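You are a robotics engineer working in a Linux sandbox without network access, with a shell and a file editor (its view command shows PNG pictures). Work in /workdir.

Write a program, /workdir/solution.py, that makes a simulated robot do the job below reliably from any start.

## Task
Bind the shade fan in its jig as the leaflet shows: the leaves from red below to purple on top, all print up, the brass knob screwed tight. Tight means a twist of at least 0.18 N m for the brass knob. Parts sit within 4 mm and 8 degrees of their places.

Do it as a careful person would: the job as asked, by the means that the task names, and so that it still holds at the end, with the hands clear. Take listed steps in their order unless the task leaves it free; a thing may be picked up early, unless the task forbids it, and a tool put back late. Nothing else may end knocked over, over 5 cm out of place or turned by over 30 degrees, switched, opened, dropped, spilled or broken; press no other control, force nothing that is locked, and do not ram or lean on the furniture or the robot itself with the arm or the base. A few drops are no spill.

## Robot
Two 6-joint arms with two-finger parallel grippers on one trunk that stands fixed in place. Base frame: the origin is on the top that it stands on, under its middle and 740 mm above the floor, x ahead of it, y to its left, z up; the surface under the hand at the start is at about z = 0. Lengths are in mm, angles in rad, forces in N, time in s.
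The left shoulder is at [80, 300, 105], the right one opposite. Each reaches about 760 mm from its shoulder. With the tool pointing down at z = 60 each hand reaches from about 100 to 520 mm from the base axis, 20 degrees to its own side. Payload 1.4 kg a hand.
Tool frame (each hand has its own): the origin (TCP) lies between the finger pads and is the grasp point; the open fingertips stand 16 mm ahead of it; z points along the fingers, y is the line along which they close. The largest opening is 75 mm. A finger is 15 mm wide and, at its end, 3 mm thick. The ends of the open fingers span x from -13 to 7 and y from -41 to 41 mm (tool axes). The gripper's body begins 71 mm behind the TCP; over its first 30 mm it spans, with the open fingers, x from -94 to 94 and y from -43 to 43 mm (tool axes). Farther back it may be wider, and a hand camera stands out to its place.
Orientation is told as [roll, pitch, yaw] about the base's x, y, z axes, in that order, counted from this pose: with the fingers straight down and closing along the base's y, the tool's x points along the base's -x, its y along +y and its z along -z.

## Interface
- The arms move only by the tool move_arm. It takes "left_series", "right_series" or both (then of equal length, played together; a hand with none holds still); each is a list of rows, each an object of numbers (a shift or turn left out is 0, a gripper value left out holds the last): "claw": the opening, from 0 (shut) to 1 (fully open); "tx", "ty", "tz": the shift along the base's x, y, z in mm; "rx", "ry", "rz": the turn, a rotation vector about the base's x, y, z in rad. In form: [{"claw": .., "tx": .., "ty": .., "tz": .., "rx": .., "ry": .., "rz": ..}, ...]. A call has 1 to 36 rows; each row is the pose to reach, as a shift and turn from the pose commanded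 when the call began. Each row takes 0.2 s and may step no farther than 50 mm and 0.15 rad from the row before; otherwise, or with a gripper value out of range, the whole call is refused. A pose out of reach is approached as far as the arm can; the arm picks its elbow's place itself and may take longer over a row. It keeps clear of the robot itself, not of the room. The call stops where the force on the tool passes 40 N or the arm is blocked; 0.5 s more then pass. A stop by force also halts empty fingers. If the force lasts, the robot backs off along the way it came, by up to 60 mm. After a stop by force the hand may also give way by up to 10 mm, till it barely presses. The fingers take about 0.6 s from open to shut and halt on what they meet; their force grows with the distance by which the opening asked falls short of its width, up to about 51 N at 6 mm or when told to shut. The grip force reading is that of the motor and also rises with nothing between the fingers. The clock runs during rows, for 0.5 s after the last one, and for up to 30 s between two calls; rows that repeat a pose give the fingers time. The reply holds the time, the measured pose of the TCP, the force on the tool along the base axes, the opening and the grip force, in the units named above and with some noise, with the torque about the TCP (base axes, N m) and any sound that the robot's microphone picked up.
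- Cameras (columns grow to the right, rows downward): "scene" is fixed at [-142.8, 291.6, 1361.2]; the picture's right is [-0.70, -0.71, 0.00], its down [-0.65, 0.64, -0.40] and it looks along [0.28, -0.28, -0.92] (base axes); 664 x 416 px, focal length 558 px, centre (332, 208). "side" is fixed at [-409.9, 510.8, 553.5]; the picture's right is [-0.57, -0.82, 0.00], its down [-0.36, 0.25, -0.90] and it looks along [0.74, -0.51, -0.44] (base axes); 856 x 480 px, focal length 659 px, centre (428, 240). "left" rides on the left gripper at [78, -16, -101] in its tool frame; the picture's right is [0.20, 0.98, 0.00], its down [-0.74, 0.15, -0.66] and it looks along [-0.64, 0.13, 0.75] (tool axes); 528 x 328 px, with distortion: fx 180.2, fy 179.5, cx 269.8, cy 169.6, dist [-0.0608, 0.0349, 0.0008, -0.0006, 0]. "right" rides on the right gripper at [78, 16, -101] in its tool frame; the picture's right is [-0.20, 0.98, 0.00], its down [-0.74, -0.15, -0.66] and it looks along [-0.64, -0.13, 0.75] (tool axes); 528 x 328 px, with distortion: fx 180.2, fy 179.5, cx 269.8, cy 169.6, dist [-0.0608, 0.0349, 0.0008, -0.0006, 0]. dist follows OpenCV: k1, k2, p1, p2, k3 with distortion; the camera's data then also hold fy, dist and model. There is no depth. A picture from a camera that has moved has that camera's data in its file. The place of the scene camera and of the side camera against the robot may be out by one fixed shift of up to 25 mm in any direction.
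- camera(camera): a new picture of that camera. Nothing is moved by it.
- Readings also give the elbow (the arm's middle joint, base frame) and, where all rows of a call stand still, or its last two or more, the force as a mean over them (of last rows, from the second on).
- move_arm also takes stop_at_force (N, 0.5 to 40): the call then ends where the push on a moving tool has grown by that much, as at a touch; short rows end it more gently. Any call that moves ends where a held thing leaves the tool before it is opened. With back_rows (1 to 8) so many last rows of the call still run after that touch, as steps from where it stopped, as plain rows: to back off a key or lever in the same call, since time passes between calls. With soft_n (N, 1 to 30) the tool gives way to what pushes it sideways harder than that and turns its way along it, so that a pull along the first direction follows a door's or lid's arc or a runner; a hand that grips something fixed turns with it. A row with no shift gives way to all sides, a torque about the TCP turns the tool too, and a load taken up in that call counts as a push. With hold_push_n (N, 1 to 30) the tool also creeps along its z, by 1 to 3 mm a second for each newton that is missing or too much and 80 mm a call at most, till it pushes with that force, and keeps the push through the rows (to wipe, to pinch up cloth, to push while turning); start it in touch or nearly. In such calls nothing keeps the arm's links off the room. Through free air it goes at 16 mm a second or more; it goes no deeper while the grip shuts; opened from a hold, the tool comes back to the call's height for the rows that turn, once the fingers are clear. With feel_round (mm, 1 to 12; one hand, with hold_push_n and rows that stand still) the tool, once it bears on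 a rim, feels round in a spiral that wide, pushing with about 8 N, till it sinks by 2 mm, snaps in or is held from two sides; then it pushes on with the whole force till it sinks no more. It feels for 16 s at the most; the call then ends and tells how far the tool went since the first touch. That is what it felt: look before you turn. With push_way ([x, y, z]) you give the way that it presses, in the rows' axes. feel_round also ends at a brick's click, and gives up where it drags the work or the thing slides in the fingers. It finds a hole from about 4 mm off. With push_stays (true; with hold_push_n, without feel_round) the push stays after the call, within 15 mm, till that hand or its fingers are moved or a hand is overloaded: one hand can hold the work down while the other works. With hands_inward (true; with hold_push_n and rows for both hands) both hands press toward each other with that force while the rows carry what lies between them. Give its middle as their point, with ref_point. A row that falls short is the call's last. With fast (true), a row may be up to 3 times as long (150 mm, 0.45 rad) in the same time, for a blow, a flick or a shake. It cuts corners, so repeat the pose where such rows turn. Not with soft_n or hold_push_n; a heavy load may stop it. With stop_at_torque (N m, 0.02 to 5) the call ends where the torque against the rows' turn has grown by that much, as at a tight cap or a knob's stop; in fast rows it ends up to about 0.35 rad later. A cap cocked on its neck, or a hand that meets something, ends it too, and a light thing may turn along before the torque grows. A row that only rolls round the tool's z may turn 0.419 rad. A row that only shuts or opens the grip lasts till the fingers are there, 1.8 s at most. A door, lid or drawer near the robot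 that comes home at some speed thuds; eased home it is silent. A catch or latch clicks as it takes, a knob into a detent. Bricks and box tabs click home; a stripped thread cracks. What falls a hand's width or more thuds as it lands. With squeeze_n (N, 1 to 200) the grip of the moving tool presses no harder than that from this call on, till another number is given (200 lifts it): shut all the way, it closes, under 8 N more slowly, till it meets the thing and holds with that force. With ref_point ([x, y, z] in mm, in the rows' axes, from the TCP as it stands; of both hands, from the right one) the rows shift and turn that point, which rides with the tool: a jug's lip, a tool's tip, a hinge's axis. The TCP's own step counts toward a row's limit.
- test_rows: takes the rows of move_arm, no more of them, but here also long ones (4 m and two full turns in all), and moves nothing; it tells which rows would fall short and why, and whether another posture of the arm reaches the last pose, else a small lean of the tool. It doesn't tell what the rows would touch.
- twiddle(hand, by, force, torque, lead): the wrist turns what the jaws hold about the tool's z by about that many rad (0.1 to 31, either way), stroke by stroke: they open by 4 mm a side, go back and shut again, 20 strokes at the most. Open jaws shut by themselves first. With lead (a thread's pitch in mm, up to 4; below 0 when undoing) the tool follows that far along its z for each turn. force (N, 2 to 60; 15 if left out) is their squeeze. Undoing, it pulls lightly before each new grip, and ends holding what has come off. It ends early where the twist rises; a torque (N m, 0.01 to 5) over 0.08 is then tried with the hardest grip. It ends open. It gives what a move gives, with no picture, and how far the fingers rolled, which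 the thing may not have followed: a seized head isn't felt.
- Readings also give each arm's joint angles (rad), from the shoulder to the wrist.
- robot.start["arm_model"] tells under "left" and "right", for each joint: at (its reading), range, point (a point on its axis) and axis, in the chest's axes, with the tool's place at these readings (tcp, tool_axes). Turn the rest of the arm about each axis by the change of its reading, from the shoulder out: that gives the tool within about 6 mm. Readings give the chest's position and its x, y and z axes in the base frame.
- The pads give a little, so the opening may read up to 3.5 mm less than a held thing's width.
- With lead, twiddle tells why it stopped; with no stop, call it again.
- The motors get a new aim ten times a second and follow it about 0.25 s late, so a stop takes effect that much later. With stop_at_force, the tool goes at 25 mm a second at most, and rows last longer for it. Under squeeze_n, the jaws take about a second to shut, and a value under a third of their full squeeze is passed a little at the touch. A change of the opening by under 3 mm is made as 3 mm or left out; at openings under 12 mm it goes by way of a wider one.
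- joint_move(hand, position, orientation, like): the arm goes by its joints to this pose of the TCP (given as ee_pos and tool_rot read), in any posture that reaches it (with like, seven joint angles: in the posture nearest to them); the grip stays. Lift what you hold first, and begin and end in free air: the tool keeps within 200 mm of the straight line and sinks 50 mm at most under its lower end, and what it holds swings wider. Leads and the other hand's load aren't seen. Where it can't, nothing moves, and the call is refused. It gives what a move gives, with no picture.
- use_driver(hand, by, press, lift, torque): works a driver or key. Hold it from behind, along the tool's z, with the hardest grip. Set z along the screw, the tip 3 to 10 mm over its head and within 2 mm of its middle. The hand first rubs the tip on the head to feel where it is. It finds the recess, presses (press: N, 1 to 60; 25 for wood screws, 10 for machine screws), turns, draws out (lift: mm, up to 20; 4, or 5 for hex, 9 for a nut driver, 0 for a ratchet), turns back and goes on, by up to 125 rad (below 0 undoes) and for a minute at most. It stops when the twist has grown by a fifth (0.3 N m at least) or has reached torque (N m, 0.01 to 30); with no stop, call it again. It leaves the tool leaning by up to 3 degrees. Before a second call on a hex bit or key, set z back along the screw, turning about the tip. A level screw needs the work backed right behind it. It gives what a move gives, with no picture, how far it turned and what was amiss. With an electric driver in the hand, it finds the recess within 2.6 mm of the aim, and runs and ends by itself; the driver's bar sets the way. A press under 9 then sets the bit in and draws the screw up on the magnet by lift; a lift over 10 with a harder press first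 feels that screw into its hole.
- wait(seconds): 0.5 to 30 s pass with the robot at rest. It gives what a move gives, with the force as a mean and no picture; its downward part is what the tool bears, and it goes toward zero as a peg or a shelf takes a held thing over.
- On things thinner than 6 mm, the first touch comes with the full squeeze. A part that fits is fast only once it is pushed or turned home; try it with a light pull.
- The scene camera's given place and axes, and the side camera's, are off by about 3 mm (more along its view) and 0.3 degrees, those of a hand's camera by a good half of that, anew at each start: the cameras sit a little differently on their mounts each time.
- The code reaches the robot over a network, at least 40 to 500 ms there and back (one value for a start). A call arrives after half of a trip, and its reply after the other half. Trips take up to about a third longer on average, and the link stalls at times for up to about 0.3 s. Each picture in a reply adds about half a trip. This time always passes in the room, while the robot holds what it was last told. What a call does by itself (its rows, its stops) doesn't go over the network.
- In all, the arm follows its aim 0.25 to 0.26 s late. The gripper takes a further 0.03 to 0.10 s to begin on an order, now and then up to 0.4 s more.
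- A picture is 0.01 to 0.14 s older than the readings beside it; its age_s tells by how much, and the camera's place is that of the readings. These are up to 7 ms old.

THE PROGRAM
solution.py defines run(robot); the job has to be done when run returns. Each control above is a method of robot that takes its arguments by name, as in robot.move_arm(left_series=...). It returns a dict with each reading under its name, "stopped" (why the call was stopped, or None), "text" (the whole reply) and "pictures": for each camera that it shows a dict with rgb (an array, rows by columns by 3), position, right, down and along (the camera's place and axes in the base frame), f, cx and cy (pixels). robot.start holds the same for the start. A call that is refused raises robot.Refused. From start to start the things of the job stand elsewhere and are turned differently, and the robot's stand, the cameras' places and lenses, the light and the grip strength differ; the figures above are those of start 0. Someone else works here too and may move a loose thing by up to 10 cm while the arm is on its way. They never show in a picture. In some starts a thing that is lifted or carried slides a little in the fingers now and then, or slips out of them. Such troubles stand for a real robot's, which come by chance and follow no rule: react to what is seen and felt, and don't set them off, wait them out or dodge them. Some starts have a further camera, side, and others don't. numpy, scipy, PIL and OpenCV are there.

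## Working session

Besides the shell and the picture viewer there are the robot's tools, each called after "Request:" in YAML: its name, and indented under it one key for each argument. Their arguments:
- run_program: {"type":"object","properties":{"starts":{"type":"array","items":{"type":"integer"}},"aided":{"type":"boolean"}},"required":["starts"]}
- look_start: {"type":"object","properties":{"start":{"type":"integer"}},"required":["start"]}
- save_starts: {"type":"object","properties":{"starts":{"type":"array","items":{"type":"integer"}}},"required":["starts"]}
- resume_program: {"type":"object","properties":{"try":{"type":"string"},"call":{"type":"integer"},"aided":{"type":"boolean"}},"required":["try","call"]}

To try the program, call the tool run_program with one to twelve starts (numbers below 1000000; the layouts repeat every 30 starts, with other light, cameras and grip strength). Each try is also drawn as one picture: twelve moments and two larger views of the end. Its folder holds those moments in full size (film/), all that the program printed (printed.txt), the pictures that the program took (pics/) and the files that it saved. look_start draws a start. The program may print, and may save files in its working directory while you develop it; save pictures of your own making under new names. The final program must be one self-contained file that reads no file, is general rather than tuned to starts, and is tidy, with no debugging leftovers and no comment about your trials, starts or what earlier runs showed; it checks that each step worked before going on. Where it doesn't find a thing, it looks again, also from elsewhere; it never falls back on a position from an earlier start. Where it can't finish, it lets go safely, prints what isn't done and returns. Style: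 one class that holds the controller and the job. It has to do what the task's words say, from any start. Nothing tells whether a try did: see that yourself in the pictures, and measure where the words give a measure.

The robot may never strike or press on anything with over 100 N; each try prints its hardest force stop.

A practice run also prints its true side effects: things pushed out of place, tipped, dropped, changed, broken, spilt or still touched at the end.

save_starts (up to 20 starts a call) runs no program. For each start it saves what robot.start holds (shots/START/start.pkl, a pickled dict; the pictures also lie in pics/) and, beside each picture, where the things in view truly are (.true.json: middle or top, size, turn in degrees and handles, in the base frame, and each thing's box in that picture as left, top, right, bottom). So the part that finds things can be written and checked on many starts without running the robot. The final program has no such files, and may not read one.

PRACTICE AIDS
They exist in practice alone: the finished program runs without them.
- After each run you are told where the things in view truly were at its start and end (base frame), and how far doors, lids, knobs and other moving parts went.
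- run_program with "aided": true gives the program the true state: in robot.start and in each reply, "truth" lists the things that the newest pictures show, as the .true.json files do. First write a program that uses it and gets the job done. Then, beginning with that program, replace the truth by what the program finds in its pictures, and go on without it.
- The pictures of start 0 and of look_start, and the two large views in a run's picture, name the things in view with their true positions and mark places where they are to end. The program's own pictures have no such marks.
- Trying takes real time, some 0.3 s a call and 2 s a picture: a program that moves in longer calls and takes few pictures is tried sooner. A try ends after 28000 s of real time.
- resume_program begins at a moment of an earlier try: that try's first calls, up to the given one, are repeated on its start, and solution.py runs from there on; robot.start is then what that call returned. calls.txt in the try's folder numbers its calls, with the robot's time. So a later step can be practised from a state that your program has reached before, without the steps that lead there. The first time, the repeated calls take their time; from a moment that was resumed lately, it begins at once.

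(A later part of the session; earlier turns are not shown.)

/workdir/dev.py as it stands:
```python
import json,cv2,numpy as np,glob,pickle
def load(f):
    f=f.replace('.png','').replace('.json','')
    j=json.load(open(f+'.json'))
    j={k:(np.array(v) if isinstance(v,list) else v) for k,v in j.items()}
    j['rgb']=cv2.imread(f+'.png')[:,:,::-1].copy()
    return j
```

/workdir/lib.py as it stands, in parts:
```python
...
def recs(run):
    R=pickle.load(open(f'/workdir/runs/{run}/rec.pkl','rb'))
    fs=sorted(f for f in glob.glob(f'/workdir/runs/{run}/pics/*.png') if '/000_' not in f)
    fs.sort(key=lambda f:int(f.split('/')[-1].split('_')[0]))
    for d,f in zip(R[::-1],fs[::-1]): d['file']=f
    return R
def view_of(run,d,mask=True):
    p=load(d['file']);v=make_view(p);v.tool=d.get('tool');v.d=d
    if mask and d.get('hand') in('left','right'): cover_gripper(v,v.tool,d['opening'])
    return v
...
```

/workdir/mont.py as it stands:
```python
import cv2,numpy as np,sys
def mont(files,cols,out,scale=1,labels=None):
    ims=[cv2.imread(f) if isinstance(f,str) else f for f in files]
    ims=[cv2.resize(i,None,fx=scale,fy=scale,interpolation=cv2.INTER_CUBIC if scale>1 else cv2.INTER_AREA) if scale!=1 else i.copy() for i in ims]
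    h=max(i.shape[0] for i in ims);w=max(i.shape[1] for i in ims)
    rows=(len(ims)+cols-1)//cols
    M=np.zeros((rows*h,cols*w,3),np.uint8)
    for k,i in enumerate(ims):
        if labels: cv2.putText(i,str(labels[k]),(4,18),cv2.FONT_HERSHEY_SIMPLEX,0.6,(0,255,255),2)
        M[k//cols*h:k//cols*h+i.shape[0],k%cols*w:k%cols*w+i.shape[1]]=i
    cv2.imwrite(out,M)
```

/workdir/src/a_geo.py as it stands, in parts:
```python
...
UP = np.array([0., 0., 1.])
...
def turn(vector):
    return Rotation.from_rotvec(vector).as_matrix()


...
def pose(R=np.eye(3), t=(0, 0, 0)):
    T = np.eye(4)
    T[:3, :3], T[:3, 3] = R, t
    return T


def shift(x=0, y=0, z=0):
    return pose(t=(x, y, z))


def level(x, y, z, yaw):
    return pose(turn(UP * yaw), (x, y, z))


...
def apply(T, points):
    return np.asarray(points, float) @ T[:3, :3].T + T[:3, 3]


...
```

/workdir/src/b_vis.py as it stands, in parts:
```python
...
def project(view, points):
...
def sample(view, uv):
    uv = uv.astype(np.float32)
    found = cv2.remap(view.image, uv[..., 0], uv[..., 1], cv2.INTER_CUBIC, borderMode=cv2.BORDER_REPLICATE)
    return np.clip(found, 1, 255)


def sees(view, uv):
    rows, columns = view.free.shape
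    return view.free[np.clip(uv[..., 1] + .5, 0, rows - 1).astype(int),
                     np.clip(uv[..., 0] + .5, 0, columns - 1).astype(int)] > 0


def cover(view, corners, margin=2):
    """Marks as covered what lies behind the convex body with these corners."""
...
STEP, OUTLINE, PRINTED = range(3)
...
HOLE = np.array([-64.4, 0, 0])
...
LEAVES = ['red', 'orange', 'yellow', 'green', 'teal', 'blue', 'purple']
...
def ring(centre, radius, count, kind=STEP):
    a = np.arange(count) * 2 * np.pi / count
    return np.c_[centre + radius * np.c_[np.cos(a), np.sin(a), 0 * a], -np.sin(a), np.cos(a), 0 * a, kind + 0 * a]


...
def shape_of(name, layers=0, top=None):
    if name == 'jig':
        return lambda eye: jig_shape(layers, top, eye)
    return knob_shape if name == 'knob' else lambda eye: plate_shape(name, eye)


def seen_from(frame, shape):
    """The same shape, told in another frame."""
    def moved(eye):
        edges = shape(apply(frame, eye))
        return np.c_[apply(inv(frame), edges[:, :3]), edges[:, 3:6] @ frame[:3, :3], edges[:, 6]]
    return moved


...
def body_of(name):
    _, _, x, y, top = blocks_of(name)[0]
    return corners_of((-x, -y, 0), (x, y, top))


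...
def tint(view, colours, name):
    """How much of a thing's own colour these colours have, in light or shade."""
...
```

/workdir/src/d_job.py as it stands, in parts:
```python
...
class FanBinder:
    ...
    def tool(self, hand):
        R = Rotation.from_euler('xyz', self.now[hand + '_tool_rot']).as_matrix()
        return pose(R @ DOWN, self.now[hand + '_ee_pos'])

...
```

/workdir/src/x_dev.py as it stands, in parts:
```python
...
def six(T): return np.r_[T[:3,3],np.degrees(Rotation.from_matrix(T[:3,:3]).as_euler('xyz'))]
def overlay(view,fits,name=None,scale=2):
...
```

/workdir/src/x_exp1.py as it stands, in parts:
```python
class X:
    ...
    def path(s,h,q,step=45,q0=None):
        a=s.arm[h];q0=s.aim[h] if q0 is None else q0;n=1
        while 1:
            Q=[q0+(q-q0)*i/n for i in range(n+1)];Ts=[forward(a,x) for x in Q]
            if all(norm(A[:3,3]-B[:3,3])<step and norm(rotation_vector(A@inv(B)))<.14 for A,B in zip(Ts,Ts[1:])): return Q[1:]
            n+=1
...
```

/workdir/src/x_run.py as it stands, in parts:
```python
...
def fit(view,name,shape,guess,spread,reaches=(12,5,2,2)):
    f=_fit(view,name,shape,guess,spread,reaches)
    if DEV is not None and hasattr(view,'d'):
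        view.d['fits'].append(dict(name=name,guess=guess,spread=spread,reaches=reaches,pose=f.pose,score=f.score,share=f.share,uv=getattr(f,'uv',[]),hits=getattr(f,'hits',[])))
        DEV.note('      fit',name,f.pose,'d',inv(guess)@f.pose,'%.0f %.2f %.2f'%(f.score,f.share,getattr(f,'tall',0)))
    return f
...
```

View /workdir/v/a.png

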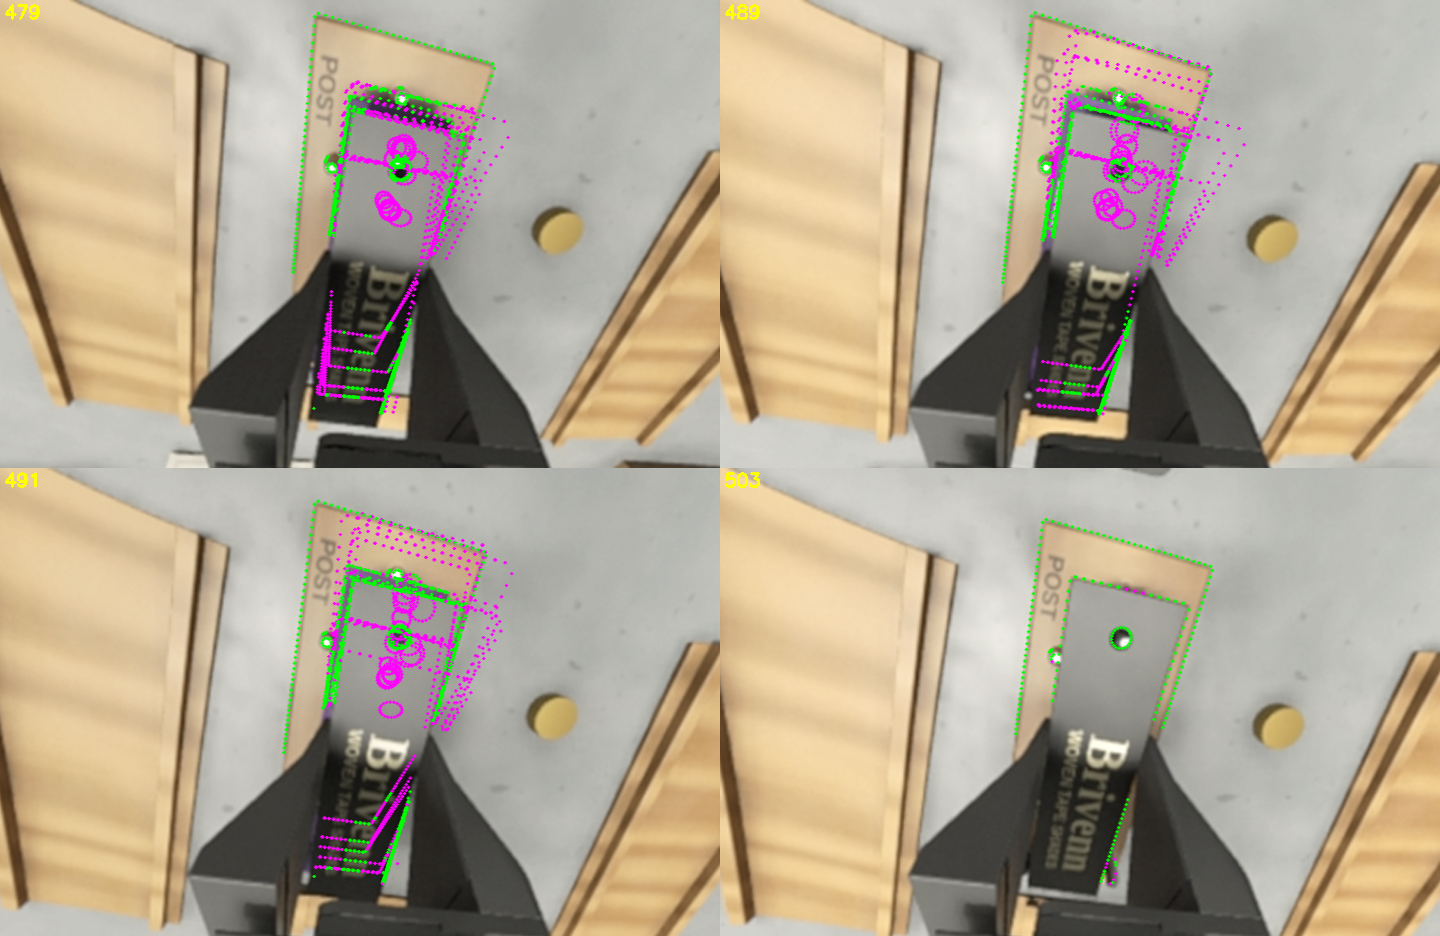

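```bash
cd /workdir && cat t33_?.txt | tail -14; cat > t34.py <<'E'
from lib import *
import sys
def steps(shape):
    def f(eye):
        e=shape(eye);e[e[:,6]==OUTLINE,6]=STEP;return e
    return f
def track(v,name,held,var,first):
    sh=shape_of(name)
    if 'S' in var and 'cover' in name: sh=steps(sh)
    shape,best=seen_from(held,sh),None
    if 'A' in var and not first:
        best=fit(v,name,shape,v.tool,(.004,.03,.004,1,.3,.7),(4,2,2))
    spread=(.03,.05,.05,2,2.5,2.5) if name=='back cover' else (.03,.05,.025,4,2.5,3)
    if 'Y' in var and not first: spread=(.015,.05,.01,4,.6,3)
    pivot,slides=shift(z=9),(0,) if name in ('knob','back cover') else (0,12,-12)
    n=0
    for pitch,slide in [(p,s) for p in (0,.15,-.15,.3,-.3,.5,-.5) for s in slides]:
        if best and best.share>.68: break
        guess=v.tool@pivot@pose(turn([0,pitch,0]),(slide,0,0))@inv(pivot)
        found=fit(v,name,shape,guess,spread,(14,5,2,2));n+=1
        if best is None or found.share>best.share+.06 and found.score>best.score: best=found
    return best.pose@inv(held),best.share,n
runs=sorted(os.path.basename(p) for p in glob.glob('runs/021_*'))
part=int(sys.argv[1]);VARS=sys.argv[2].split(',');out=[]
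for run in runs[part::2]:
    last=None
    for d in recs(run):
        if d['hand']=='scene': continue
        if d['load'] is None: last=None;continue
        name=d['load']
        if name in LEAVES and name not in('red','orange','purple','blue'): continue
        first=last is None
        if first: H={k:d['held'] for k in VARS};cnt=0
        last=name;cnt+=1
        if cnt>22: continue
        v=view_of(run,d);J=[f for f in d['fits'] if f['name']=='jig']
        for k in VARS:
            T,share,n=track(v,name,H[k],k,first);H[k]=inv(T)@v.tool
            t,j=d['truth'].get(name),d['truth'].get('jig');err=None
            if J and t and j:
                mid={'knob':6.5,'back cover':22.5}.get(name,2)
                true=apply(inv(level(*j['centre'][:2],0,np.radians(j['yaw']))),t['centre'])
                R=inv(J[-1]['pose'])@T
                err=np.r_[apply(R,(0,0,mid))-true,np.degrees(np.arccos(R[2,2]))-t['tilt']]
            out.append((run,d['n'],name,k,share,n,err))
pickle.dump(out,open(f'track{part}.pkl','wb'))
E
cat > t35.py <<'E'
import pickle,numpy as np
np.set_printoptions(precision=1,suppress=True)
O=sum([pickle.load(open(f'track{p}.pkl','rb')) for p in (0,1)],[])
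for g in ('back cover','leaf','front cover','knob'):
    for k in dict.fromkeys(o[3] for o in O):
        X=[o for o in O if o[3]==k and (o[2]==g or g=='leaf' and o[2] not in('back cover','front cover','knob'))]
        E=np.array([o[6] for o in X if o[6] is not None])
        print('%-12s %-4s'%(g,k),len(X),'share p5 %.2f p50 %.2f fits %.1f'%(*np.percentile([o[4] for o in X],[5,50]),np.mean([o[5] for o in X])),'mean',E.mean(0),'sd',E.std(0),'p98',np.percentile(abs(E-E.mean(0)),98,axis=0))
E
```

```text
018_start15 42 24
018_start6 54 36
021_start10 94 57
021_start13 118 76
021_start18 140 102
021_start26 191 128
018_start4 36 26
021_start1 58 44
021_start12 85 66
021_start15 118 90
021_start2 143 111
021_start3 144 112
```

```bash
cd /workdir && (OMP_NUM_THREADS=1 python3 t34.py 0 0,A,AS,AY,ASY > t34_0.txt 2>&1 &) ; (OMP_NUM_THREADS=1 python3 t34.py 1 0,A,AS,AY,ASY > t34_1.txt 2>&1 &) ; cat > t36.py <<'E'
from lib import *
O=sum([pickle.load(open(f'knobfits{p}.pkl','rb')) for p in (0,1)],[])
print(len(O));ims=[];rows=[]
cache={}
for e in O:
    if e['run'] not in cache: cache={e['run']:{d['n']:d for d in recs(e['run'])}}
    v=view_of(e['run'],cache[e['run']][e['n']]);T=e['pose']
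    t=e['truth'];ok=bool(t) and norm(T[:2,3]-t['centre'][:2])<48 and abs(T[2,3]+6.5-t['centre'][2])<25
    pts=np.r_[ring(UP*13,10,16)[:,:3],ring(UP*13,6,10)[:,:3],ring(UP*13,2,4)[:,:3]]
    uv=project(v,apply(T,pts));uv=uv[sees(v,uv)];c=sample(v,uv[None])[0]
    own=tint(v,c,'knob');wh=tint(v,c,'back cover');L=np.log(((c+12)/v.grey).mean(1))
    e.update(ok=ok,lo=np.percentile(np.maximum(own,wh),20),own=np.percentile(own,50),own20=np.percentile(own,20),sp=np.ptp(np.percentile(L,[10,90])),L=np.median(L))
    x,y=np.round(e['uv']).astype(int);im=cv2.copyMakeBorder(v.image.astype(np.uint8)[:,:,::-1],40,40,40,40,0)[y+10:y+70,x+10:x+70]
    e['im']=im
pickle.dump(O,open('knobfits.pkl','wb'))
for ok in (True,False):
    X=[e for e in O if e['ok']==ok];print(ok,len(X))
    for k in ('share','count','lo','own','own20','sp','L','hint'): print('  ',k,np.percentile([e[k] for e in X],[0,3,10,50,90,97,100]).round(2).tolist())
E
python3 t36.py
```

```text
370
True 120
   share [0.56, 0.6, 0.74, 0.88, 0.94, 0.95, 0.96]
   count [16.71, 22.91, 28.89, 48.04, 53.36, 55.87, 56.94]
   lo [-0.16, 0.06, 0.1, 0.31, 0.37, 0.38, 0.39]
   own [-0.02, -0.01, 0.02, 0.33, 0.38, 0.39, 0.39]
   own20 [-0.16, -0.03, -0.0, 0.31, 0.37, 0.38, 0.39]
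   sp [0.0, 0.02, 0.03, 0.12, 0.78, 1.1, 1.43]
   L [-1.39, -1.18, -0.84, -0.01, 0.35, 0.45, 0.53]
   hint [0.25, 0.31, 0.32, 0.33, 1.05, 1.08, 1.08]
False 250
   share [0.55, 0.55, 0.56, 0.59, 0.66, 0.69, 0.77]
   count [15.08, 15.89, 19.47, 32.61, 38.87, 41.27, 44.15]
   lo [-0.44, -0.2, 0.01, 0.06, 0.2, 0.23, 0.42]
   own [-0.31, -0.02, -0.0, 0.06, 0.22, 0.24, 0.45]
   own20 [-0.51, -0.21, -0.02, 0.03, 0.2, 0.22, 0.42]
   sp [0.01, 0.05, 0.15, 0.61, 1.01, 1.16, 1.45]
   L [-1.53, -1.0, -0.58, 0.01, 0.31, 0.4, 0.52]
   hint [0.13, 0.16, 0.2, 0.27, 0.39, 0.52, 0.67]
```

```bash
cd /workdir && python3 -c "
from lib import *
O=pickle.load(open('knobfits.pkl','rb'))
X=sorted([e for e in O if not e['ok'] and e['share']>.645],key=lambda e:-e['share'])[:30]
Y=sorted([e for e in O if e['ok']],key=lambda e:e['share'])[:20]
ims=[]
for e in X+Y:
    im=cv2.resize(e['im'],None,fx=2.6,fy=2.6,interpolation=cv2.INTER_CUBIC)
    cv2.putText(im,'%s %.2f c%d z%d'%('T' if e['ok'] else 'F',e['share'],e['count'],e['pose'][2,3]),(2,12),0,.42,(0,255,255),1)
    cv2.putText(im,'o%.2f %.2f s%.2f'%(e['own'],e['own20'],e['sp']),(2,150),0,.42,(255,255,0),1)
    ims.append(im)
mont(ims,10,'v/a.png')"
```

```text
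(no output)
```

View /workdir/v/a.png

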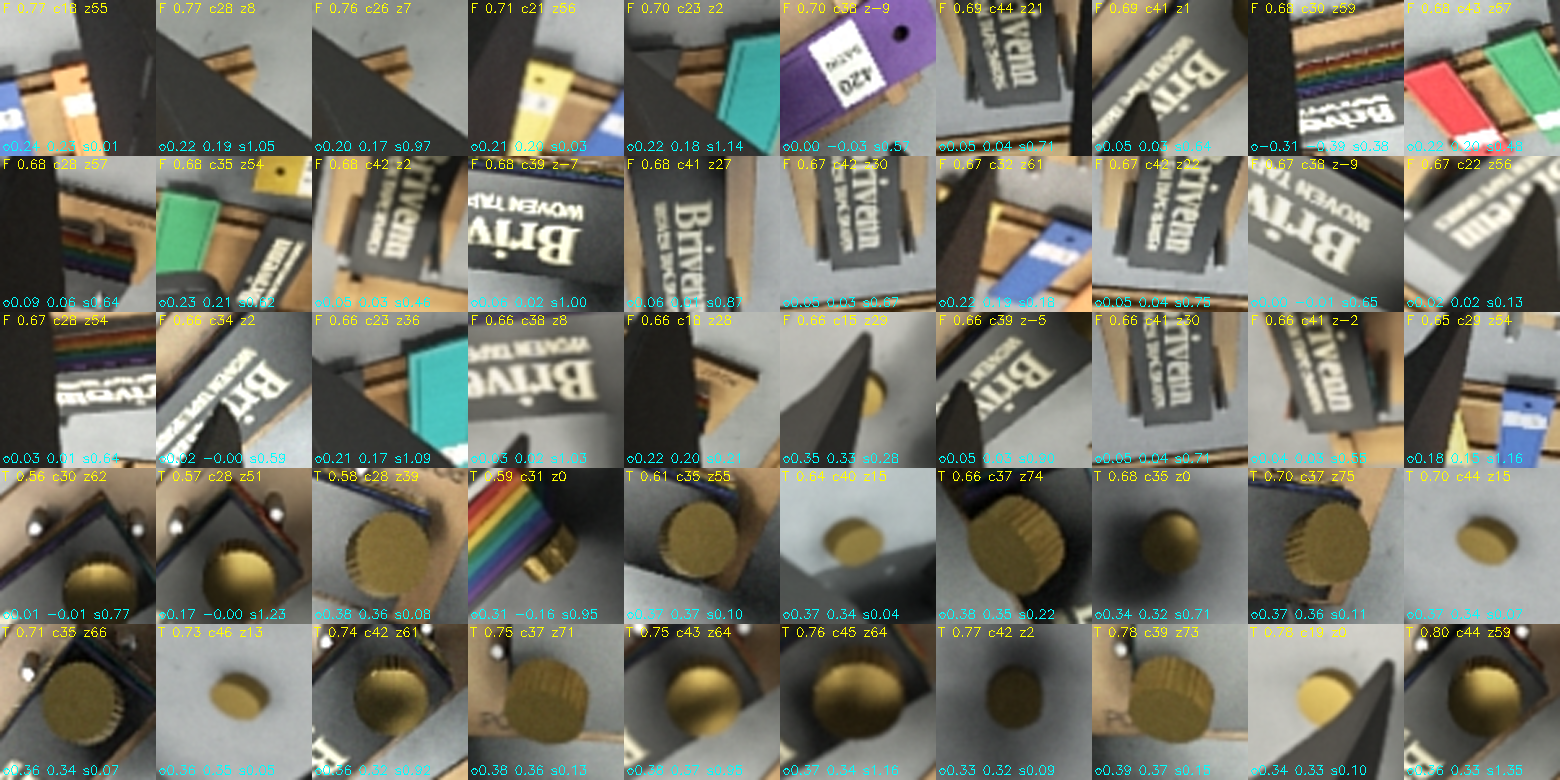

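```bash
cd /workdir && python3 -c "
import pickle,numpy as np
O=pickle.load(open('knobfits.pkl','rb'))
print([(round(float(e['own']),2),round(float(e['share']),2),int(e['count'])) for e in O if e['ok'] and e['own']<.3])
print([(round(float(e['own']),2),round(float(e['share']),2),int(e['count']),e['run'][4:],e['n']) for e in O if not e['ok'] and e['own']>.25])
"; sleep 200; cat t34_?.txt; ls track*.pkl; python3 t35.py
```

```text
[(0.12, 0.96, 47), (0.01, 0.94, 49), (0.18, 0.94, 46), (0.03, 0.88, 50), (0.05, 0.95, 47), (0.14, 0.88, 51), (0.11, 0.94, 47), (0.15, 0.9, 52), (-0.02, 0.95, 25), (0.11, 0.96, 49), (0.27, 0.94, 28), (0.01, 0.56, 30), (-0.01, 0.88, 50), (0.29, 0.92, 46), (-0.01, 0.9, 49), (0.3, 0.95, 47), (-0.02, 0.87, 48), (-0.02, 0.95, 47), (0.2, 0.87, 38), (0.25, 0.96, 48), (0.17, 0.57, 28), (0.11, 0.91, 52), (0.08, 0.87, 50), (0.1, 0.86, 50), (0.21, 0.94, 47), (0.02, 0.93, 46), (0.02, 0.93, 29), (0.02, 0.92, 25), (0.03, 0.93, 30), (0.02, 0.92, 28), (0.01, 0.94, 31), (0.02, 0.94, 29), (0.29, 0.93, 22), (0.03, 0.94, 17), (0.29, 0.9, 23), (0.09, 0.95, 47), (0.04, 0.96, 47), (0.17, 0.89, 50), (0.1, 0.95, 47), (0.14, 0.9, 52), (-0.01, 0.92, 24), (0.16, 0.89, 52), (0.01, 0.91, 49), (-0.01, 0.91, 50), (0.24, 0.94, 50), (0.02, 0.9, 48), (0.02, 0.9, 50)]
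[(0.43, 0.56, 27, 'start10', 251), (0.45, 0.61, 37, 'start10', 251), (0.37, 0.59, 27, 'start18', 534), (0.38, 0.56, 35, 'start18', 71), (0.26, 0.57, 15, 'start1', 726), (0.35, 0.66, 15, 'start15', 613)]
track0.pkl
track1.pkl
back cover   0    109 share p5 0.36 p50 0.88 fits 2.7 mean [ 0.2  1.9 -0.4 -1.3] sd [0.9 1.3 2.6 0.9] p98 [2.  2.7 4.4 2. ]
back cover   A    109 share p5 0.35 p50 0.87 fits 2.1 mean [-0.1  1.6 -0.1 -1. ] sd [1.  1.2 2.4 1.1] p98 [1.9 2.6 4.  3.5]
back cover   AS   109 share p5 0.71 p50 0.89 fits 0.3 mean [-0.1  1.6 -0.1 -1. ] sd [1.  1.2 2.4 1.2] p98 [1.9 2.6 3.9 3.5]
back cover   AY   109 share p5 0.35 p50 0.87 fits 2.1 mean [-0.3  1.5  0.1 -0.7] sd [1.2 1.3 2.6 1.7] p98 [3.2 2.9 3.9 5.4]
back cover   ASY  109 share p5 0.58 p50 0.89 fits 1.8 mean [-0.2  1.4  0.3 -0.6] sd [1.2 1.4 2.9 2.1] p98 [2.9 2.9 6.3 7.1]
leaf         0    347 share p5 0.69 p50 0.81 fits 1.7 mean [ 0.3  0.2 -0.8 -0.2] sd [0.6 0.5 0.8 0.7] p98 [1.3 1.1 2.3 1.7]
leaf         A    347 share p5 0.69 p50 0.81 fits 0.9 mean [ 0.3  0.2 -0.8 -0.2] sd [0.6 0.5 0.8 0.8] p98 [1.3 1.1 2.3 2. ]
leaf         AS   347 share p5 0.69 p50 0.81 fits 0.9 mean [ 0.3  0.2 -0.8 -0.2] sd [0.6 0.5 0.8 0.8] p98 [1.3 1.1 2.3 2. ]
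leaf         AY   347 share p5 0.69 p50 0.81 fits 0.9 mean [ 0.3  0.2 -0.8 -0.2] sd [0.6 0.5 0.8 0.8] p98 [1.3 1.1 2.3 2. ]
leaf         ASY  347 share p5 0.69 p50 0.81 fits 0.9 mean [ 0.3  0.2 -0.8 -0.2] sd [0.6 0.5 0.8 0.8] p98 [1.3 1.1 2.3 2. ]
front cover  0    143 share p5 0.61 p50 0.72 fits 6.0 mean [ 4.  -0.4  0.4 -0.5] sd [9.  1.2 2.8 1.1] p98 [21.9  2.8  9.1  2.9]
front cover  A    143 share p5 0.60 p50 0.72 fits 6.1 mean [ 4.3 -0.2 -0.5 -0.5] sd [8.9 1.1 1.3 1.1] p98 [21.6  2.6  3.3  2.5]
front cover  AS   143 share p5 0.69 p50 0.80 fits 1.0 mean [ 4.3 -0.1 -0.7 -0.5] sd [8.9 1.1 1.  1. ] p98 [21.7  2.7  2.   2.1]
front cover  AY   143 share p5 0.61 p50 0.72 fits 6.3 mean [ 4.3 -0.1 -0.7 -0.5] sd [8.8 1.1 1.1 0.9] p98 [21.6  2.7  2.2  1.9]
front cover  ASY  143 share p5 0.69 p50 0.80 fits 1.0 mean [ 4.3 -0.1 -0.7 -0.5] sd [8.9 1.1 1.  1. ] p98 [21.7  2.7  2.   2.1]
knob         0    154 share p5 0.71 p50 0.85 fits 1.2 mean [ 0.3  0.3  0.4 -1.1] sd [1.1 1.1 2.4 1.9] p98 [2.5 2.1 5.  6.7]
knob         A    154 share p5 0.71 p50 0.84 fits 0.4 mean [ 0.2  0.3  0.2 -0.7] sd [0.9 1.1 2.2 1.2] p98 [2.1 2.  3.8 2.7]
knob         AS   154 share p5 0.71 p50 0.84 fits 0.4 mean [ 0.2  0.3  0.2 -0.7] sd [0.9 1.1 2.2 1.2] p98 [2.1 2.  3.8 2.7]
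knob         AY   154 share p5 0.71 p50 0.84 fits 0.4 mean [ 0.2  0.3  0.2 -0.8] sd [0.9 1.1 2.1 1.3] p98 [2.1 1.9 3.8 3. ]
knob         ASY  154 share p5 0.71 p50 0.84 fits 0.4 mean [ 0.2  0.3  0.2 -0.8] sd [0.9 1.1 2.1 1.3] p98 [2.1 1.9 3.8 3. ]
```

```bash
cd /workdir && python3 -c "
import pickle,numpy as np
np.set_printoptions(precision=1,suppress=True)
O=sum([pickle.load(open(f'track{p}.pkl','rb')) for p in (0,1)],[])
seen={}
for o in O:
    if o[3]=='AS' and o[2] in('front cover','back cover') and o[6] is not None: seen.setdefault((o[2],o[0]),[]).append(np.r_[o[1],o[4]*100,o[6]])
for k,v in sorted(seen.items()): v=np.array(v);print(k,len(v),int(v[0,0]),v[:,1:].mean(0),v[:,2:].std(0))
"
```

```text
('back cover', '021_start1') 5 42 [92.9  0.1  1.2 -1.1 -0.4] [0.5 0.3 0.3 0.5]
('back cover', '021_start10') 4 80 [95.7 -0.3  0.4  0.4 -0.8] [0.3 0.2 0.2 0.3]
('back cover', '021_start12') 11 129 [91.4  1.   1.4  1.6 -1.5] [0.3 1.1 2.7 0.8]
('back cover', '021_start13') 4 62 [91.   0.   2.3  2.4 -1.3] [0.5 1.  0.3 0.4]
('back cover', '021_start15') 4 56 [97.  -1.6 -0.7 -0.1 -0.6] [0.3 0.6 0.4 0.1]
('back cover', '021_start18') 9 41 [87.1  0.3  2.4 -2.6 -1.7] [0.4 0.3 1.  0.9]
('back cover', '021_start2') 4 54 [91.3 -0.2  1.9  3.2 -2.1] [0.6 0.4 0.2 0.3]
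('back cover', '021_start26') 11 42 [88.9 -1.2  2.6 -1.2  0. ] [0.8 1.  2.  1.5]
('back cover', '021_start6') 3 30 [95.2 -0.3  0.9 -1.7 -0.1] [0.5 0.1 0.3 0.5]
('front cover', '021_start1') 26 471 [74.1 18.3 -1.7 -1.5 -1. ] [10.3  1.2  1.1  0.5]
('front cover', '021_start10') 12 586 [82.2  1.2  0.5 -0.1 -0.2] [0.7 0.4 1.  0.6]
('front cover', '021_start12') 5 649 [84.5  1.   0.5 -1.4 -0. ] [0.2 0.3 0.2 0.2]
('front cover', '021_start13') 11 487 [80.1 -0.3  0.2 -1.2  0.3] [0.4 0.4 0.7 0.6]
('front cover', '021_start15') 34 477 [79.   0.3  0.3 -0.4 -0.9] [0.3 0.4 0.8 1.3]
('front cover', '021_start18') 6 450 [84.2  0.5  0.3 -0.6 -0.1] [0.4 0.2 0.5 0.3]
('front cover', '021_start2') 3 394 [82.8 -0.2  0.2 -0.6 -0.1] [0.3 0.3 0.3 0.8]
('front cover', '021_start26') 16 414 [80.3 -0.2  0.7  0.2 -0.2] [0.3 0.4 0.3 0.7]
('front cover', '021_start6') 6 403 [76.4  1.  -0.9 -0.2 -0.4] [0.5 0.1 0.6 0.4]
```

```bash
cd /workdir && python3 -c "
from lib import *
for d in recs('021_start1'):
    if d['n'] in(457,463,467,471,481): t=d['truth'].get('front cover',{});print(d['n'],six(d['tool']),t.get('centre'),t.get('tilt'),t.get('foot_top_z'),d['truth'].get('jig',{}).get('centre'))
D={d['n']:d for d in recs('021_start1')};ims=[];L=[n for n in D if 456<=n<=471]+[481]
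for n in L[:6]:
    v=view_of('021_start1',D[n]);v.image=255*(v.image/255)**.7
    F=sorted([f for f in D[n]['fits'] if f['name']=='front cover'],key=lambda f:-f['score'])[:1]
    print(n,[(round(f['share'],2),round(f['score'])) for f in F])
    ims.append(overlay(v,[SimpleNamespace(**f) for f in F],scale=1.7)[:480,130:780])
mont(ims,3,'v/a.png',labels=L[:6])"
```

```text
467 [ 246.8  183.7  132.  -172.8   28.2   93.2] [245.0, 153.0, 127.0] 1 [124.0, 130.0] [305.0, -120.0, 32.0]
471 [ 320.4  -50.7   94.4 -173.1   28.2   90.1] [310.0, -91.0, 93.0] 2 [88.0, 98.0] [305.0, -120.0, 32.0]
481 [ 317.4  -55.1   71.7 -172.    27.3   90.3] [307.0, -96.0, 69.0] 3 [65.0, 73.0] [305.0, -120.0, 32.0]
458 [(np.float64(0.74), 71)]
462 [(np.float64(0.7), 72)]
467 [(np.float64(0.74), 69)]
469 [(np.float64(0.82), 91)]
471 [(np.float64(0.74), 67)]
481 [(np.float64(0.68), 51)]
```

View /workdir/v/a.png

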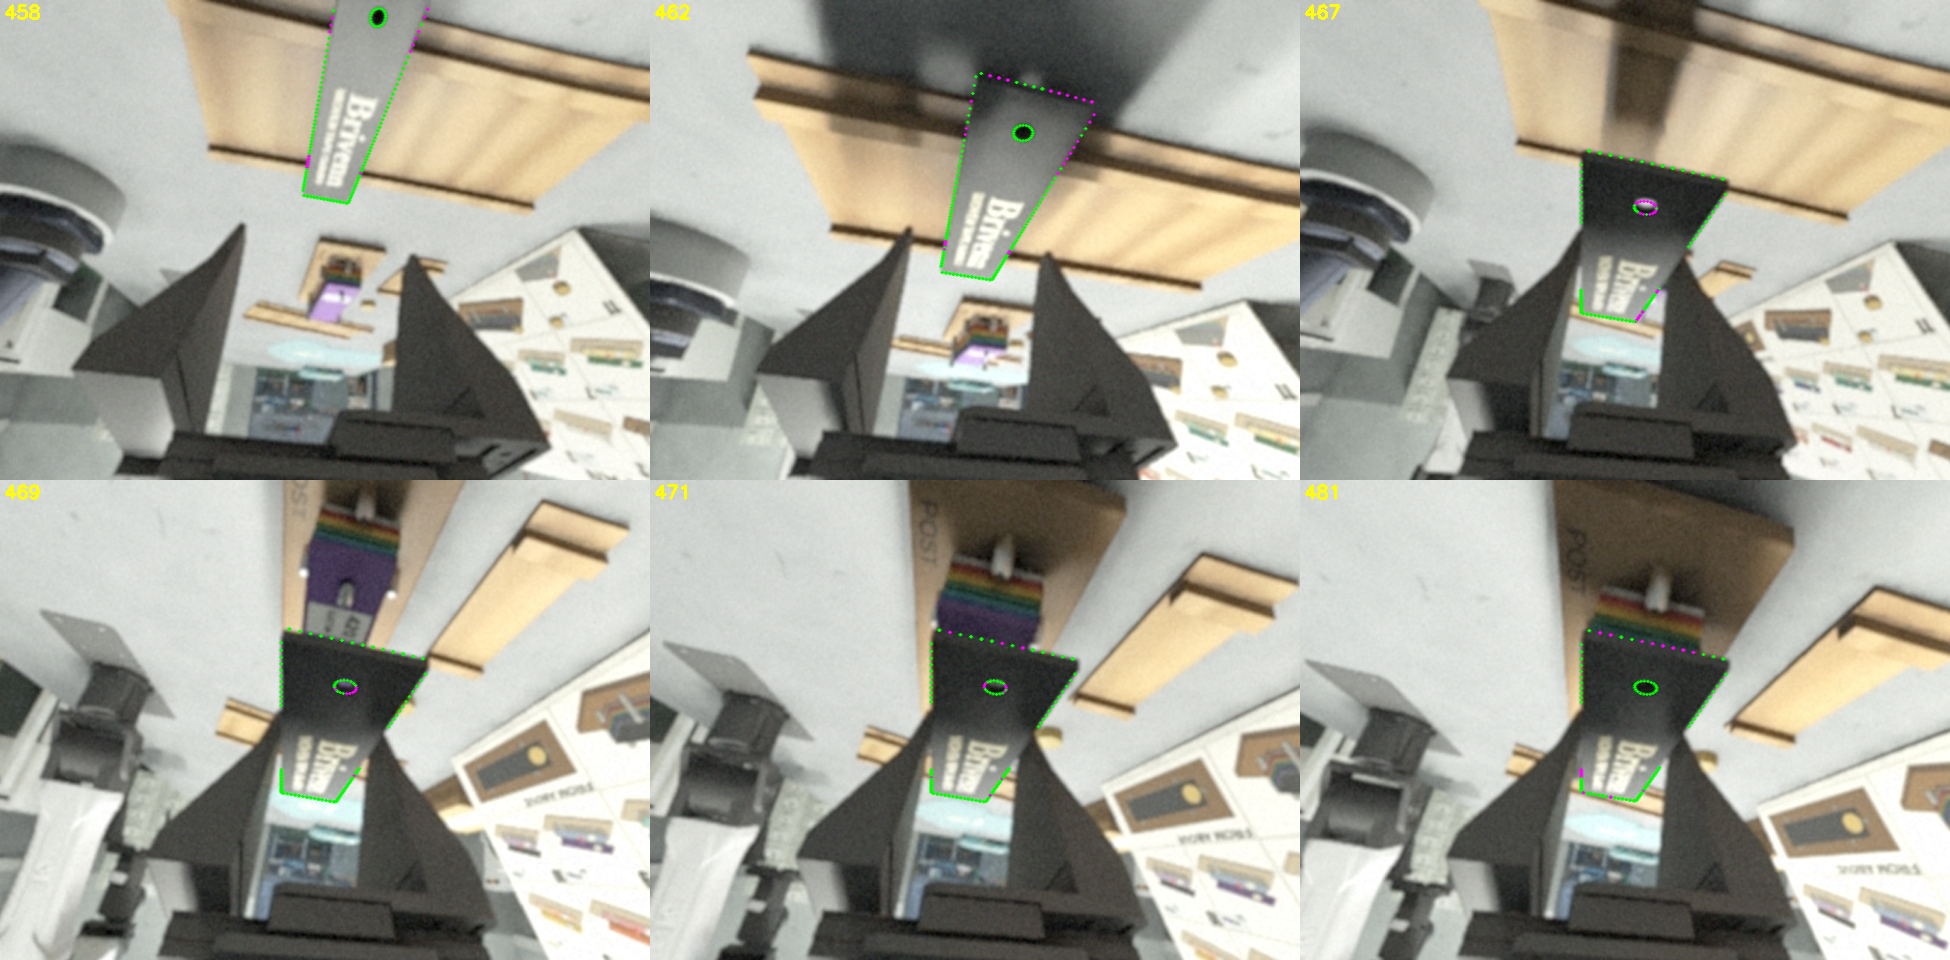

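```bash
cd /workdir && awk '$1>=449 && $1<=455' runs/021_start1/log.txt | cut -c1-170; python3 -c "
from lib import *
D={d['n']:d for d in recs('021_start1')};ims=[];L=[451,453,455]
for n in L:
    v=view_of('021_start1',D[n]);v.image=255*(v.image/255)**.7
    F=[f for f in D[n]['fits'] if f['name']=='jig'];F=sorted(F,key=lambda f:-f['score'])[:1]
    ims.append(overlay(v,[SimpleNamespace(**f) for f in F],scale=1.7)[:480,130:780])
mont(ims,3,'v/a.png',labels=L)"
```

```text
449 660 PLAN front cover left [-24.5   0.    9.8 180.   30.  180. ] True
451 669       fit jig [ 309.5 -129.7   -8.3    1.6   -1.9  -92.8] d [ 0.1  3.6 -8.4  1.  -0.5 -6.3] -68 0.32 0.30
451 669       fit jig [ 309.6 -129.6   -8.4    1.6   -1.9  -92.8] d [-0.1 -0.  -0.1 -0.1  0.1 -0. ] -69 0.31 0.30
451 669       fit jig [ 306.6 -134.4   -2.8   -0.4   -1.8   95.4] d [-4.7 -0.4 -3.  -0.  -3.4  1.8] -97 0.25 0.52
451 669       fit jig [ 306.6 -131.3   -3.2   -0.4   -1.8   95.3] d [ 3.1 -0.3 -0.5  0.   0.1 -0.2] -97 0.24 0.48
451 669       fit jig [ 308.  -149.7  -19.7   -0.9   -2.9  -92.7] d [ -2.4   0.7 -20.3  -1.5  -1.4  -6.2] -69 0.33 0.28
451 669       fit jig [ 308.  -150.   -20.    -0.8   -2.9  -92.7] d [ 0.3  0.  -0.3  0.1 -0.1 -0.1] -69 0.32 0.27
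451 669       fit jig [ 307.8 -153.4   -1.7    1.7    3.9   87.4] d [-1.9 -0.5 -2.4  2.3  2.4 -6.1] -46 0.36 0.24
451 669       fit jig [ 307.8 -153.5   -1.9    1.7    4.    87.4] d [-0.1  0.  -0.2 -0.   0.1 -0. ] -47 0.36 0.23
451 669       fit jig [ 312.7 -106.4    8.9   -0.2   -1.6  -92.3] d [-0.5  8.3  9.4 -0.8 -0.1 -5.9] -14 0.44 0.43
451 669       fit jig [ 312.7 -106.4    9.2   -0.3   -1.2  -92.3] d [-0.  -0.   0.3 -0.   0.4  0. ] -14 0.44 0.42
451 669       fit jig [ 312.7 -111.7    1.6   -1.1    3.4   87.6] d [-4.6 -8.   2.  -0.5  2.  -5.9] -18 0.41 0.35
451 669       fit jig [ 312.7 -112.6    1.3   -1.     3.2   87.6] d [-0.9  0.  -0.4  0.  -0.2  0. ] -16 0.42 0.39
451 669       fit jig [ 311.5 -135.1   -4.9    3.2    5.1   87.8] d [ 4.1 -9.  -4.9  3.2  5.1  7.8] -12 0.45 0.38
451 669       fit jig [ 311.  -133.1   -3.5    3.1    5.6   87.8] d [ 1.9  0.6  1.5 -0.1  0.5  0.1] -25 0.40 0.38
451 669       fit jig [ 308.6 -138.4   -8.9   -3.7    1.2  -92.6] d [-0.4  6.8 -8.9 -3.7  1.2  7.4] -10 0.46 0.35
451 669       fit jig [ 308.6 -138.4   -9.1   -3.7    1.4  -92.6] d [ 0.   0.  -0.2 -0.   0.2  0. ] -11 0.46 0.34
451 669       fit jig [ 312.5 -115.7    9.3   -0.7    1.8   87.7] d [ 1.4 -6.7  9.3 -0.7  1.8  7.7] -11 0.45 0.50
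451 669       fit jig [ 312.6 -116.4    8.5   -1.5    3.2   87.6] d [-0.7 -0.2 -0.8 -0.7  1.4 -0.1] -16 0.43 0.44
451 669       fit jig [ 312.5 -114.5    3.     0.3   -2.7  -92. ] d [-2.6  6.4  3.   0.3 -2.7  8. ] -14 0.44 0.42
451 669       fit jig [ 312.5 -114.8    2.9    0.3   -3.   -92. ] d [ 0.3 -0.  -0.1 -0.  -0.3  0. ] -15 0.44 0.42
451 669       fit jig [ 306.7 -173.    -7.6    2.3    0.3   87.3] d [-12.1 -10.9  -7.6   2.3   0.3   7.3] -56 0.36 0.31
451 669       fit jig [ 306.7 -173.2   -7.8    2.4    0.3   87.3] d [-0.2 -0.  -0.2  0.1  0.   0. ] -60 0.35 0.30
451 669       fit jig [ 308.3 -159.1    5.7    1.8    1.   -92.8] d [-2.  10.   5.7  1.8  1.   7.2] -68 0.32 0.25
451 669       fit jig [ 308.7 -158.9    9.9    3.8    2.7  -92.7] d [-0.2  0.6  4.1  2.   1.7 -0. ] -66 0.34 0.32
451 669       fit jig [ 312.9 -103.1    3.9    0.3   -1.   -92.3] d [  4.5  -5.8   3.9   0.3  -1.  -12.3] -11 0.44 0.40
451 669       fit jig [ 313.  -103.9    7.2    1.    -2.7  -92.2] d [ 0.9  0.2  3.2  0.7 -1.8  0. ] -10 0.45 0.44
451 669       fit jig [ 310.3 -104.3   -2.     0.8   -1.4   87.3] d [ -5.3   8.6  -2.    0.8  -1.4 -12.7] -6 0.47 0.30
451 669       fit jig [ 309.8 -103.1   -1.9    3.2   -1.5   87.4] d [ 1.2  0.5  0.1  2.4 -0.1  0.1] -3 0.48 0.35
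451 669       fit jig [ 319.2 -130.4   -1.3    2.3   -0.   -81.9] d [10.6 -4.4 -1.3  2.3 -0.  -1.9] -125 0.17 0.30
451 669       fit jig [ 319.  -128.8   -2.9    3.1    1.1  -81.7] d [-1.7 -0.1 -1.7  0.8  1.2  0.1] -123 0.18 0.29
451 669       fit jig [ 311.4 -126.2    4.     2.6   -0.9   87.7] d [ -5.1  11.3   4.    2.6  -0.9 -12.3] -23 0.41 0.44
451 669       fit jig [ 311.9 -123.9    5.1    3.2    0.5   87.6] d [ 2.4 -0.3  1.1  0.5  1.4 -0.2] -8 0.47 0.43
451 669       fit jig [311.8 -75.   -6.4  -0.4   1.3 -92.8] d [ -1.3  -2.1  -6.4  -0.4   1.3 -12.8] 15 0.59 0.45
451 669       fit jig [311.6 -78.1  -5.4  -1.    3.1 -92.8] d [ 3.1 -0.1  1.1 -0.5  1.8 -0.1] 16 0.59 0.46
451 669       fit jig [312.3 -81.    1.5  -4.1   0.4  87.3] d [ -4.7   2.6   1.5  -4.1   0.4 -12.7] -22 0.40 0.49
451 669       fit jig [312.3 -83.7   2.2  -5.   -0.8  87.3] d [-2.7 -0.2  0.7 -0.9 -1.2 -0.1] -25 0.40 0.43
453 672       fit jig [310.2 -78.9  -7.5  -4.    0.7 -91.8] d [ 1.  -1.3 -2.1 -3.1 -2.3  1. ] 20 0.56 0.47
453 672       fit purple [311.2 -79.1  42.5  -4.    0.8 -91.7] d [-0.6 -2.5  0.   0.  -0.   0.1] -61 0.39 1.00
453 672       fit jig [310.1 -79.1  -7.7  -4.3   0.7 -91.8] d [ 0.2 -0.1 -0.1 -0.2 -0.1 -0.1] 23 0.56 0.48
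453 672       fit post [315.8 -15.8  60.   -4.3   0.7 -91.8] d [ 0.4 -0.6  0.  -0.  -0.   0. ] -19 0.13 1.00
455 673       fit jig [311.2 -79.8  -7.6  -4.7   1.2 -91.8] d [ 0.6  1.1  0.1 -0.5  0.6  0.1] 20 0.56 0.47
455 673   post [-64.7  -0.7  67. ]
```

View /workdir/v/a.png

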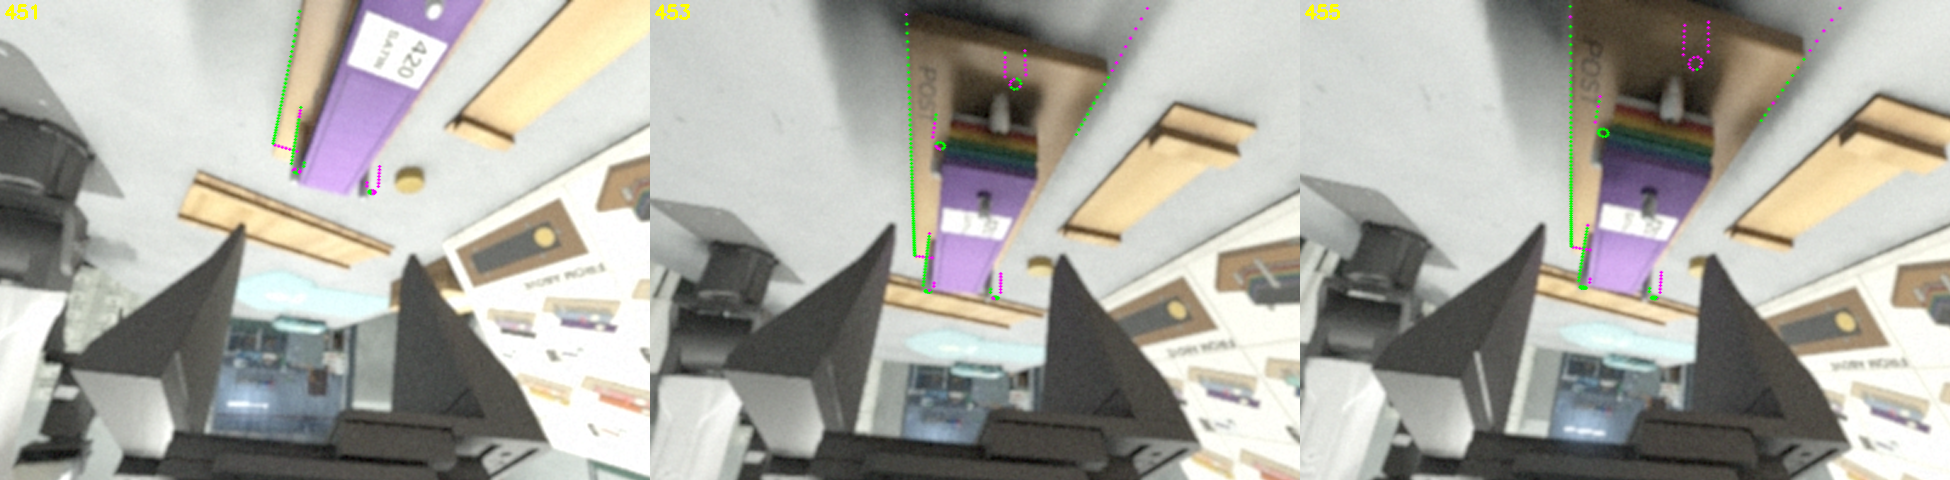

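```bash
cd /workdir && cat > t37.py <<'E'
from lib import *
import re,sys
def steps(shape):
    def f(eye):
        e=shape(eye);e[e[:,6]==OUTLINE,6]=STEP;return e
    return f
for run in sorted(os.path.basename(p) for p in glob.glob('runs/021_*')):
    D={d['n']:d for d in recs(run)};prev=False;k=0
    for l in open(f'runs/{run}/log.txt'):
        if 'TOUCH' in l: prev=True
        if 'THREADED' in l: prev=False
        if 'watch knob' in l and prev:
            prev=False;k+=1
            if k>4: continue
            n=int(l.split()[0]);d=D[n];v=view_of(run,d)
            J=[f for f in d['fits'] if f['name']=='jig'][-1]['pose'];K=max([f for f in d['fits'] if f['name']=='knob'],key=lambda f:f['share'])
            cover(v,apply(K['pose']@inv(d['held']),body_of('knob')))
            res=[]
            for lift in (0,7):
                g=J@shift(80,0,54)@pose(turn([0,lift/144,0]))@shift(-80)
                f=fit(v,'front cover',steps(shape_of('front cover')),g,(.01,.02,.015,1.5,1.5,1.5),(6,2,2))
                res.append('%.1f sh %.2f sc %.0f'%(apply(inv(J)@f.pose,HOLE)[2]-54,f.share,f.score))
            t=d['truth'].get('front cover',{})
            print(run,n,res,t.get('foot_top_z'),d['truth'].get('knob',{}).get('centre'))
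E
python3 t37.py
```

```text
021_start1 777 ['0.3 sh 0.92 sc 58', '1.6 sh 0.92 sc 57'] [53.0, 58.0] [296.0, -62.0, 78.0]
021_start10 673 ['-0.5 sh 0.81 sc 43', '7.9 sh 0.66 sc 21'] [53.0, 58.0] [233.0, -73.0, 75.0]
021_start12 718 ['-0.3 sh 0.83 sc 47', '5.3 sh 0.79 sc 41'] [53.0, 58.0] [293.0, -75.0, 73.0]
021_start12 730 ['-0.1 sh 0.81 sc 41', '6.5 sh 0.76 sc 36'] [53.0, 58.0] [299.0, -71.0, 73.0]
021_start12 744 ['0.1 sh 0.75 sc 33', '8.3 sh 0.73 sc 30'] [53.0, 58.0] [300.0, -70.0, 73.0]
021_start12 758 ['-0.2 sh 0.80 sc 41', '6.4 sh 0.73 sc 32'] [53.0, 58.0] [299.0, -72.0, 74.0]
021_start13 564 ['-2.1 sh 0.86 sc 99', '3.4 sh 0.78 sc 77'] [53.0, 58.0] [308.0, 288.0, 76.0]
021_start15 662 ['1.3 sh 0.79 sc 47', '4.1 sh 0.75 sc 43'] [53.0, 58.0] [160.0, 376.0, 75.0]
021_start18 605 ['0.5 sh 0.86 sc 95', '3.5 sh 0.84 sc 90'] [53.0, 57.0] [301.0, -63.0, 74.0]
021_start2 975 ['0.8 sh 0.88 sc 78', '6.5 sh 0.82 sc 64'] [53.0, 58.0] [298.0, -165.0, 75.0]
021_start2 985 ['-1.0 sh 0.84 sc 66', '4.1 sh 0.83 sc 62'] [55.0, 61.0] [304.0, -155.0, 72.0]
021_start26 547 ['-0.2 sh 0.86 sc 49', '2.4 sh 0.83 sc 44'] [53.0, 58.0] [158.0, -78.0, 79.0]
021_start6 521 ['-1.3 sh 0.92 sc 54', '4.9 sh 0.71 sc 26'] [53.0, 58.0] [300.0, -63.0, 78.0]
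021_start6 529 ['1.0 sh 0.82 sc 38', '5.9 sh 0.84 sc 40'] [54.0, 63.0] [307.0, -56.0, 75.0]
021_start6 539 ['0.8 sh 0.80 sc 36', '6.4 sh 0.91 sc 47'] [54.0, 65.0] [307.0, -57.0, 77.0]
021_start6 547 ['0.6 sh 0.78 sc 35', '6.4 sh 0.90 sc 48'] [53.0, 66.0] [308.0, -57.0, 77.0]
```

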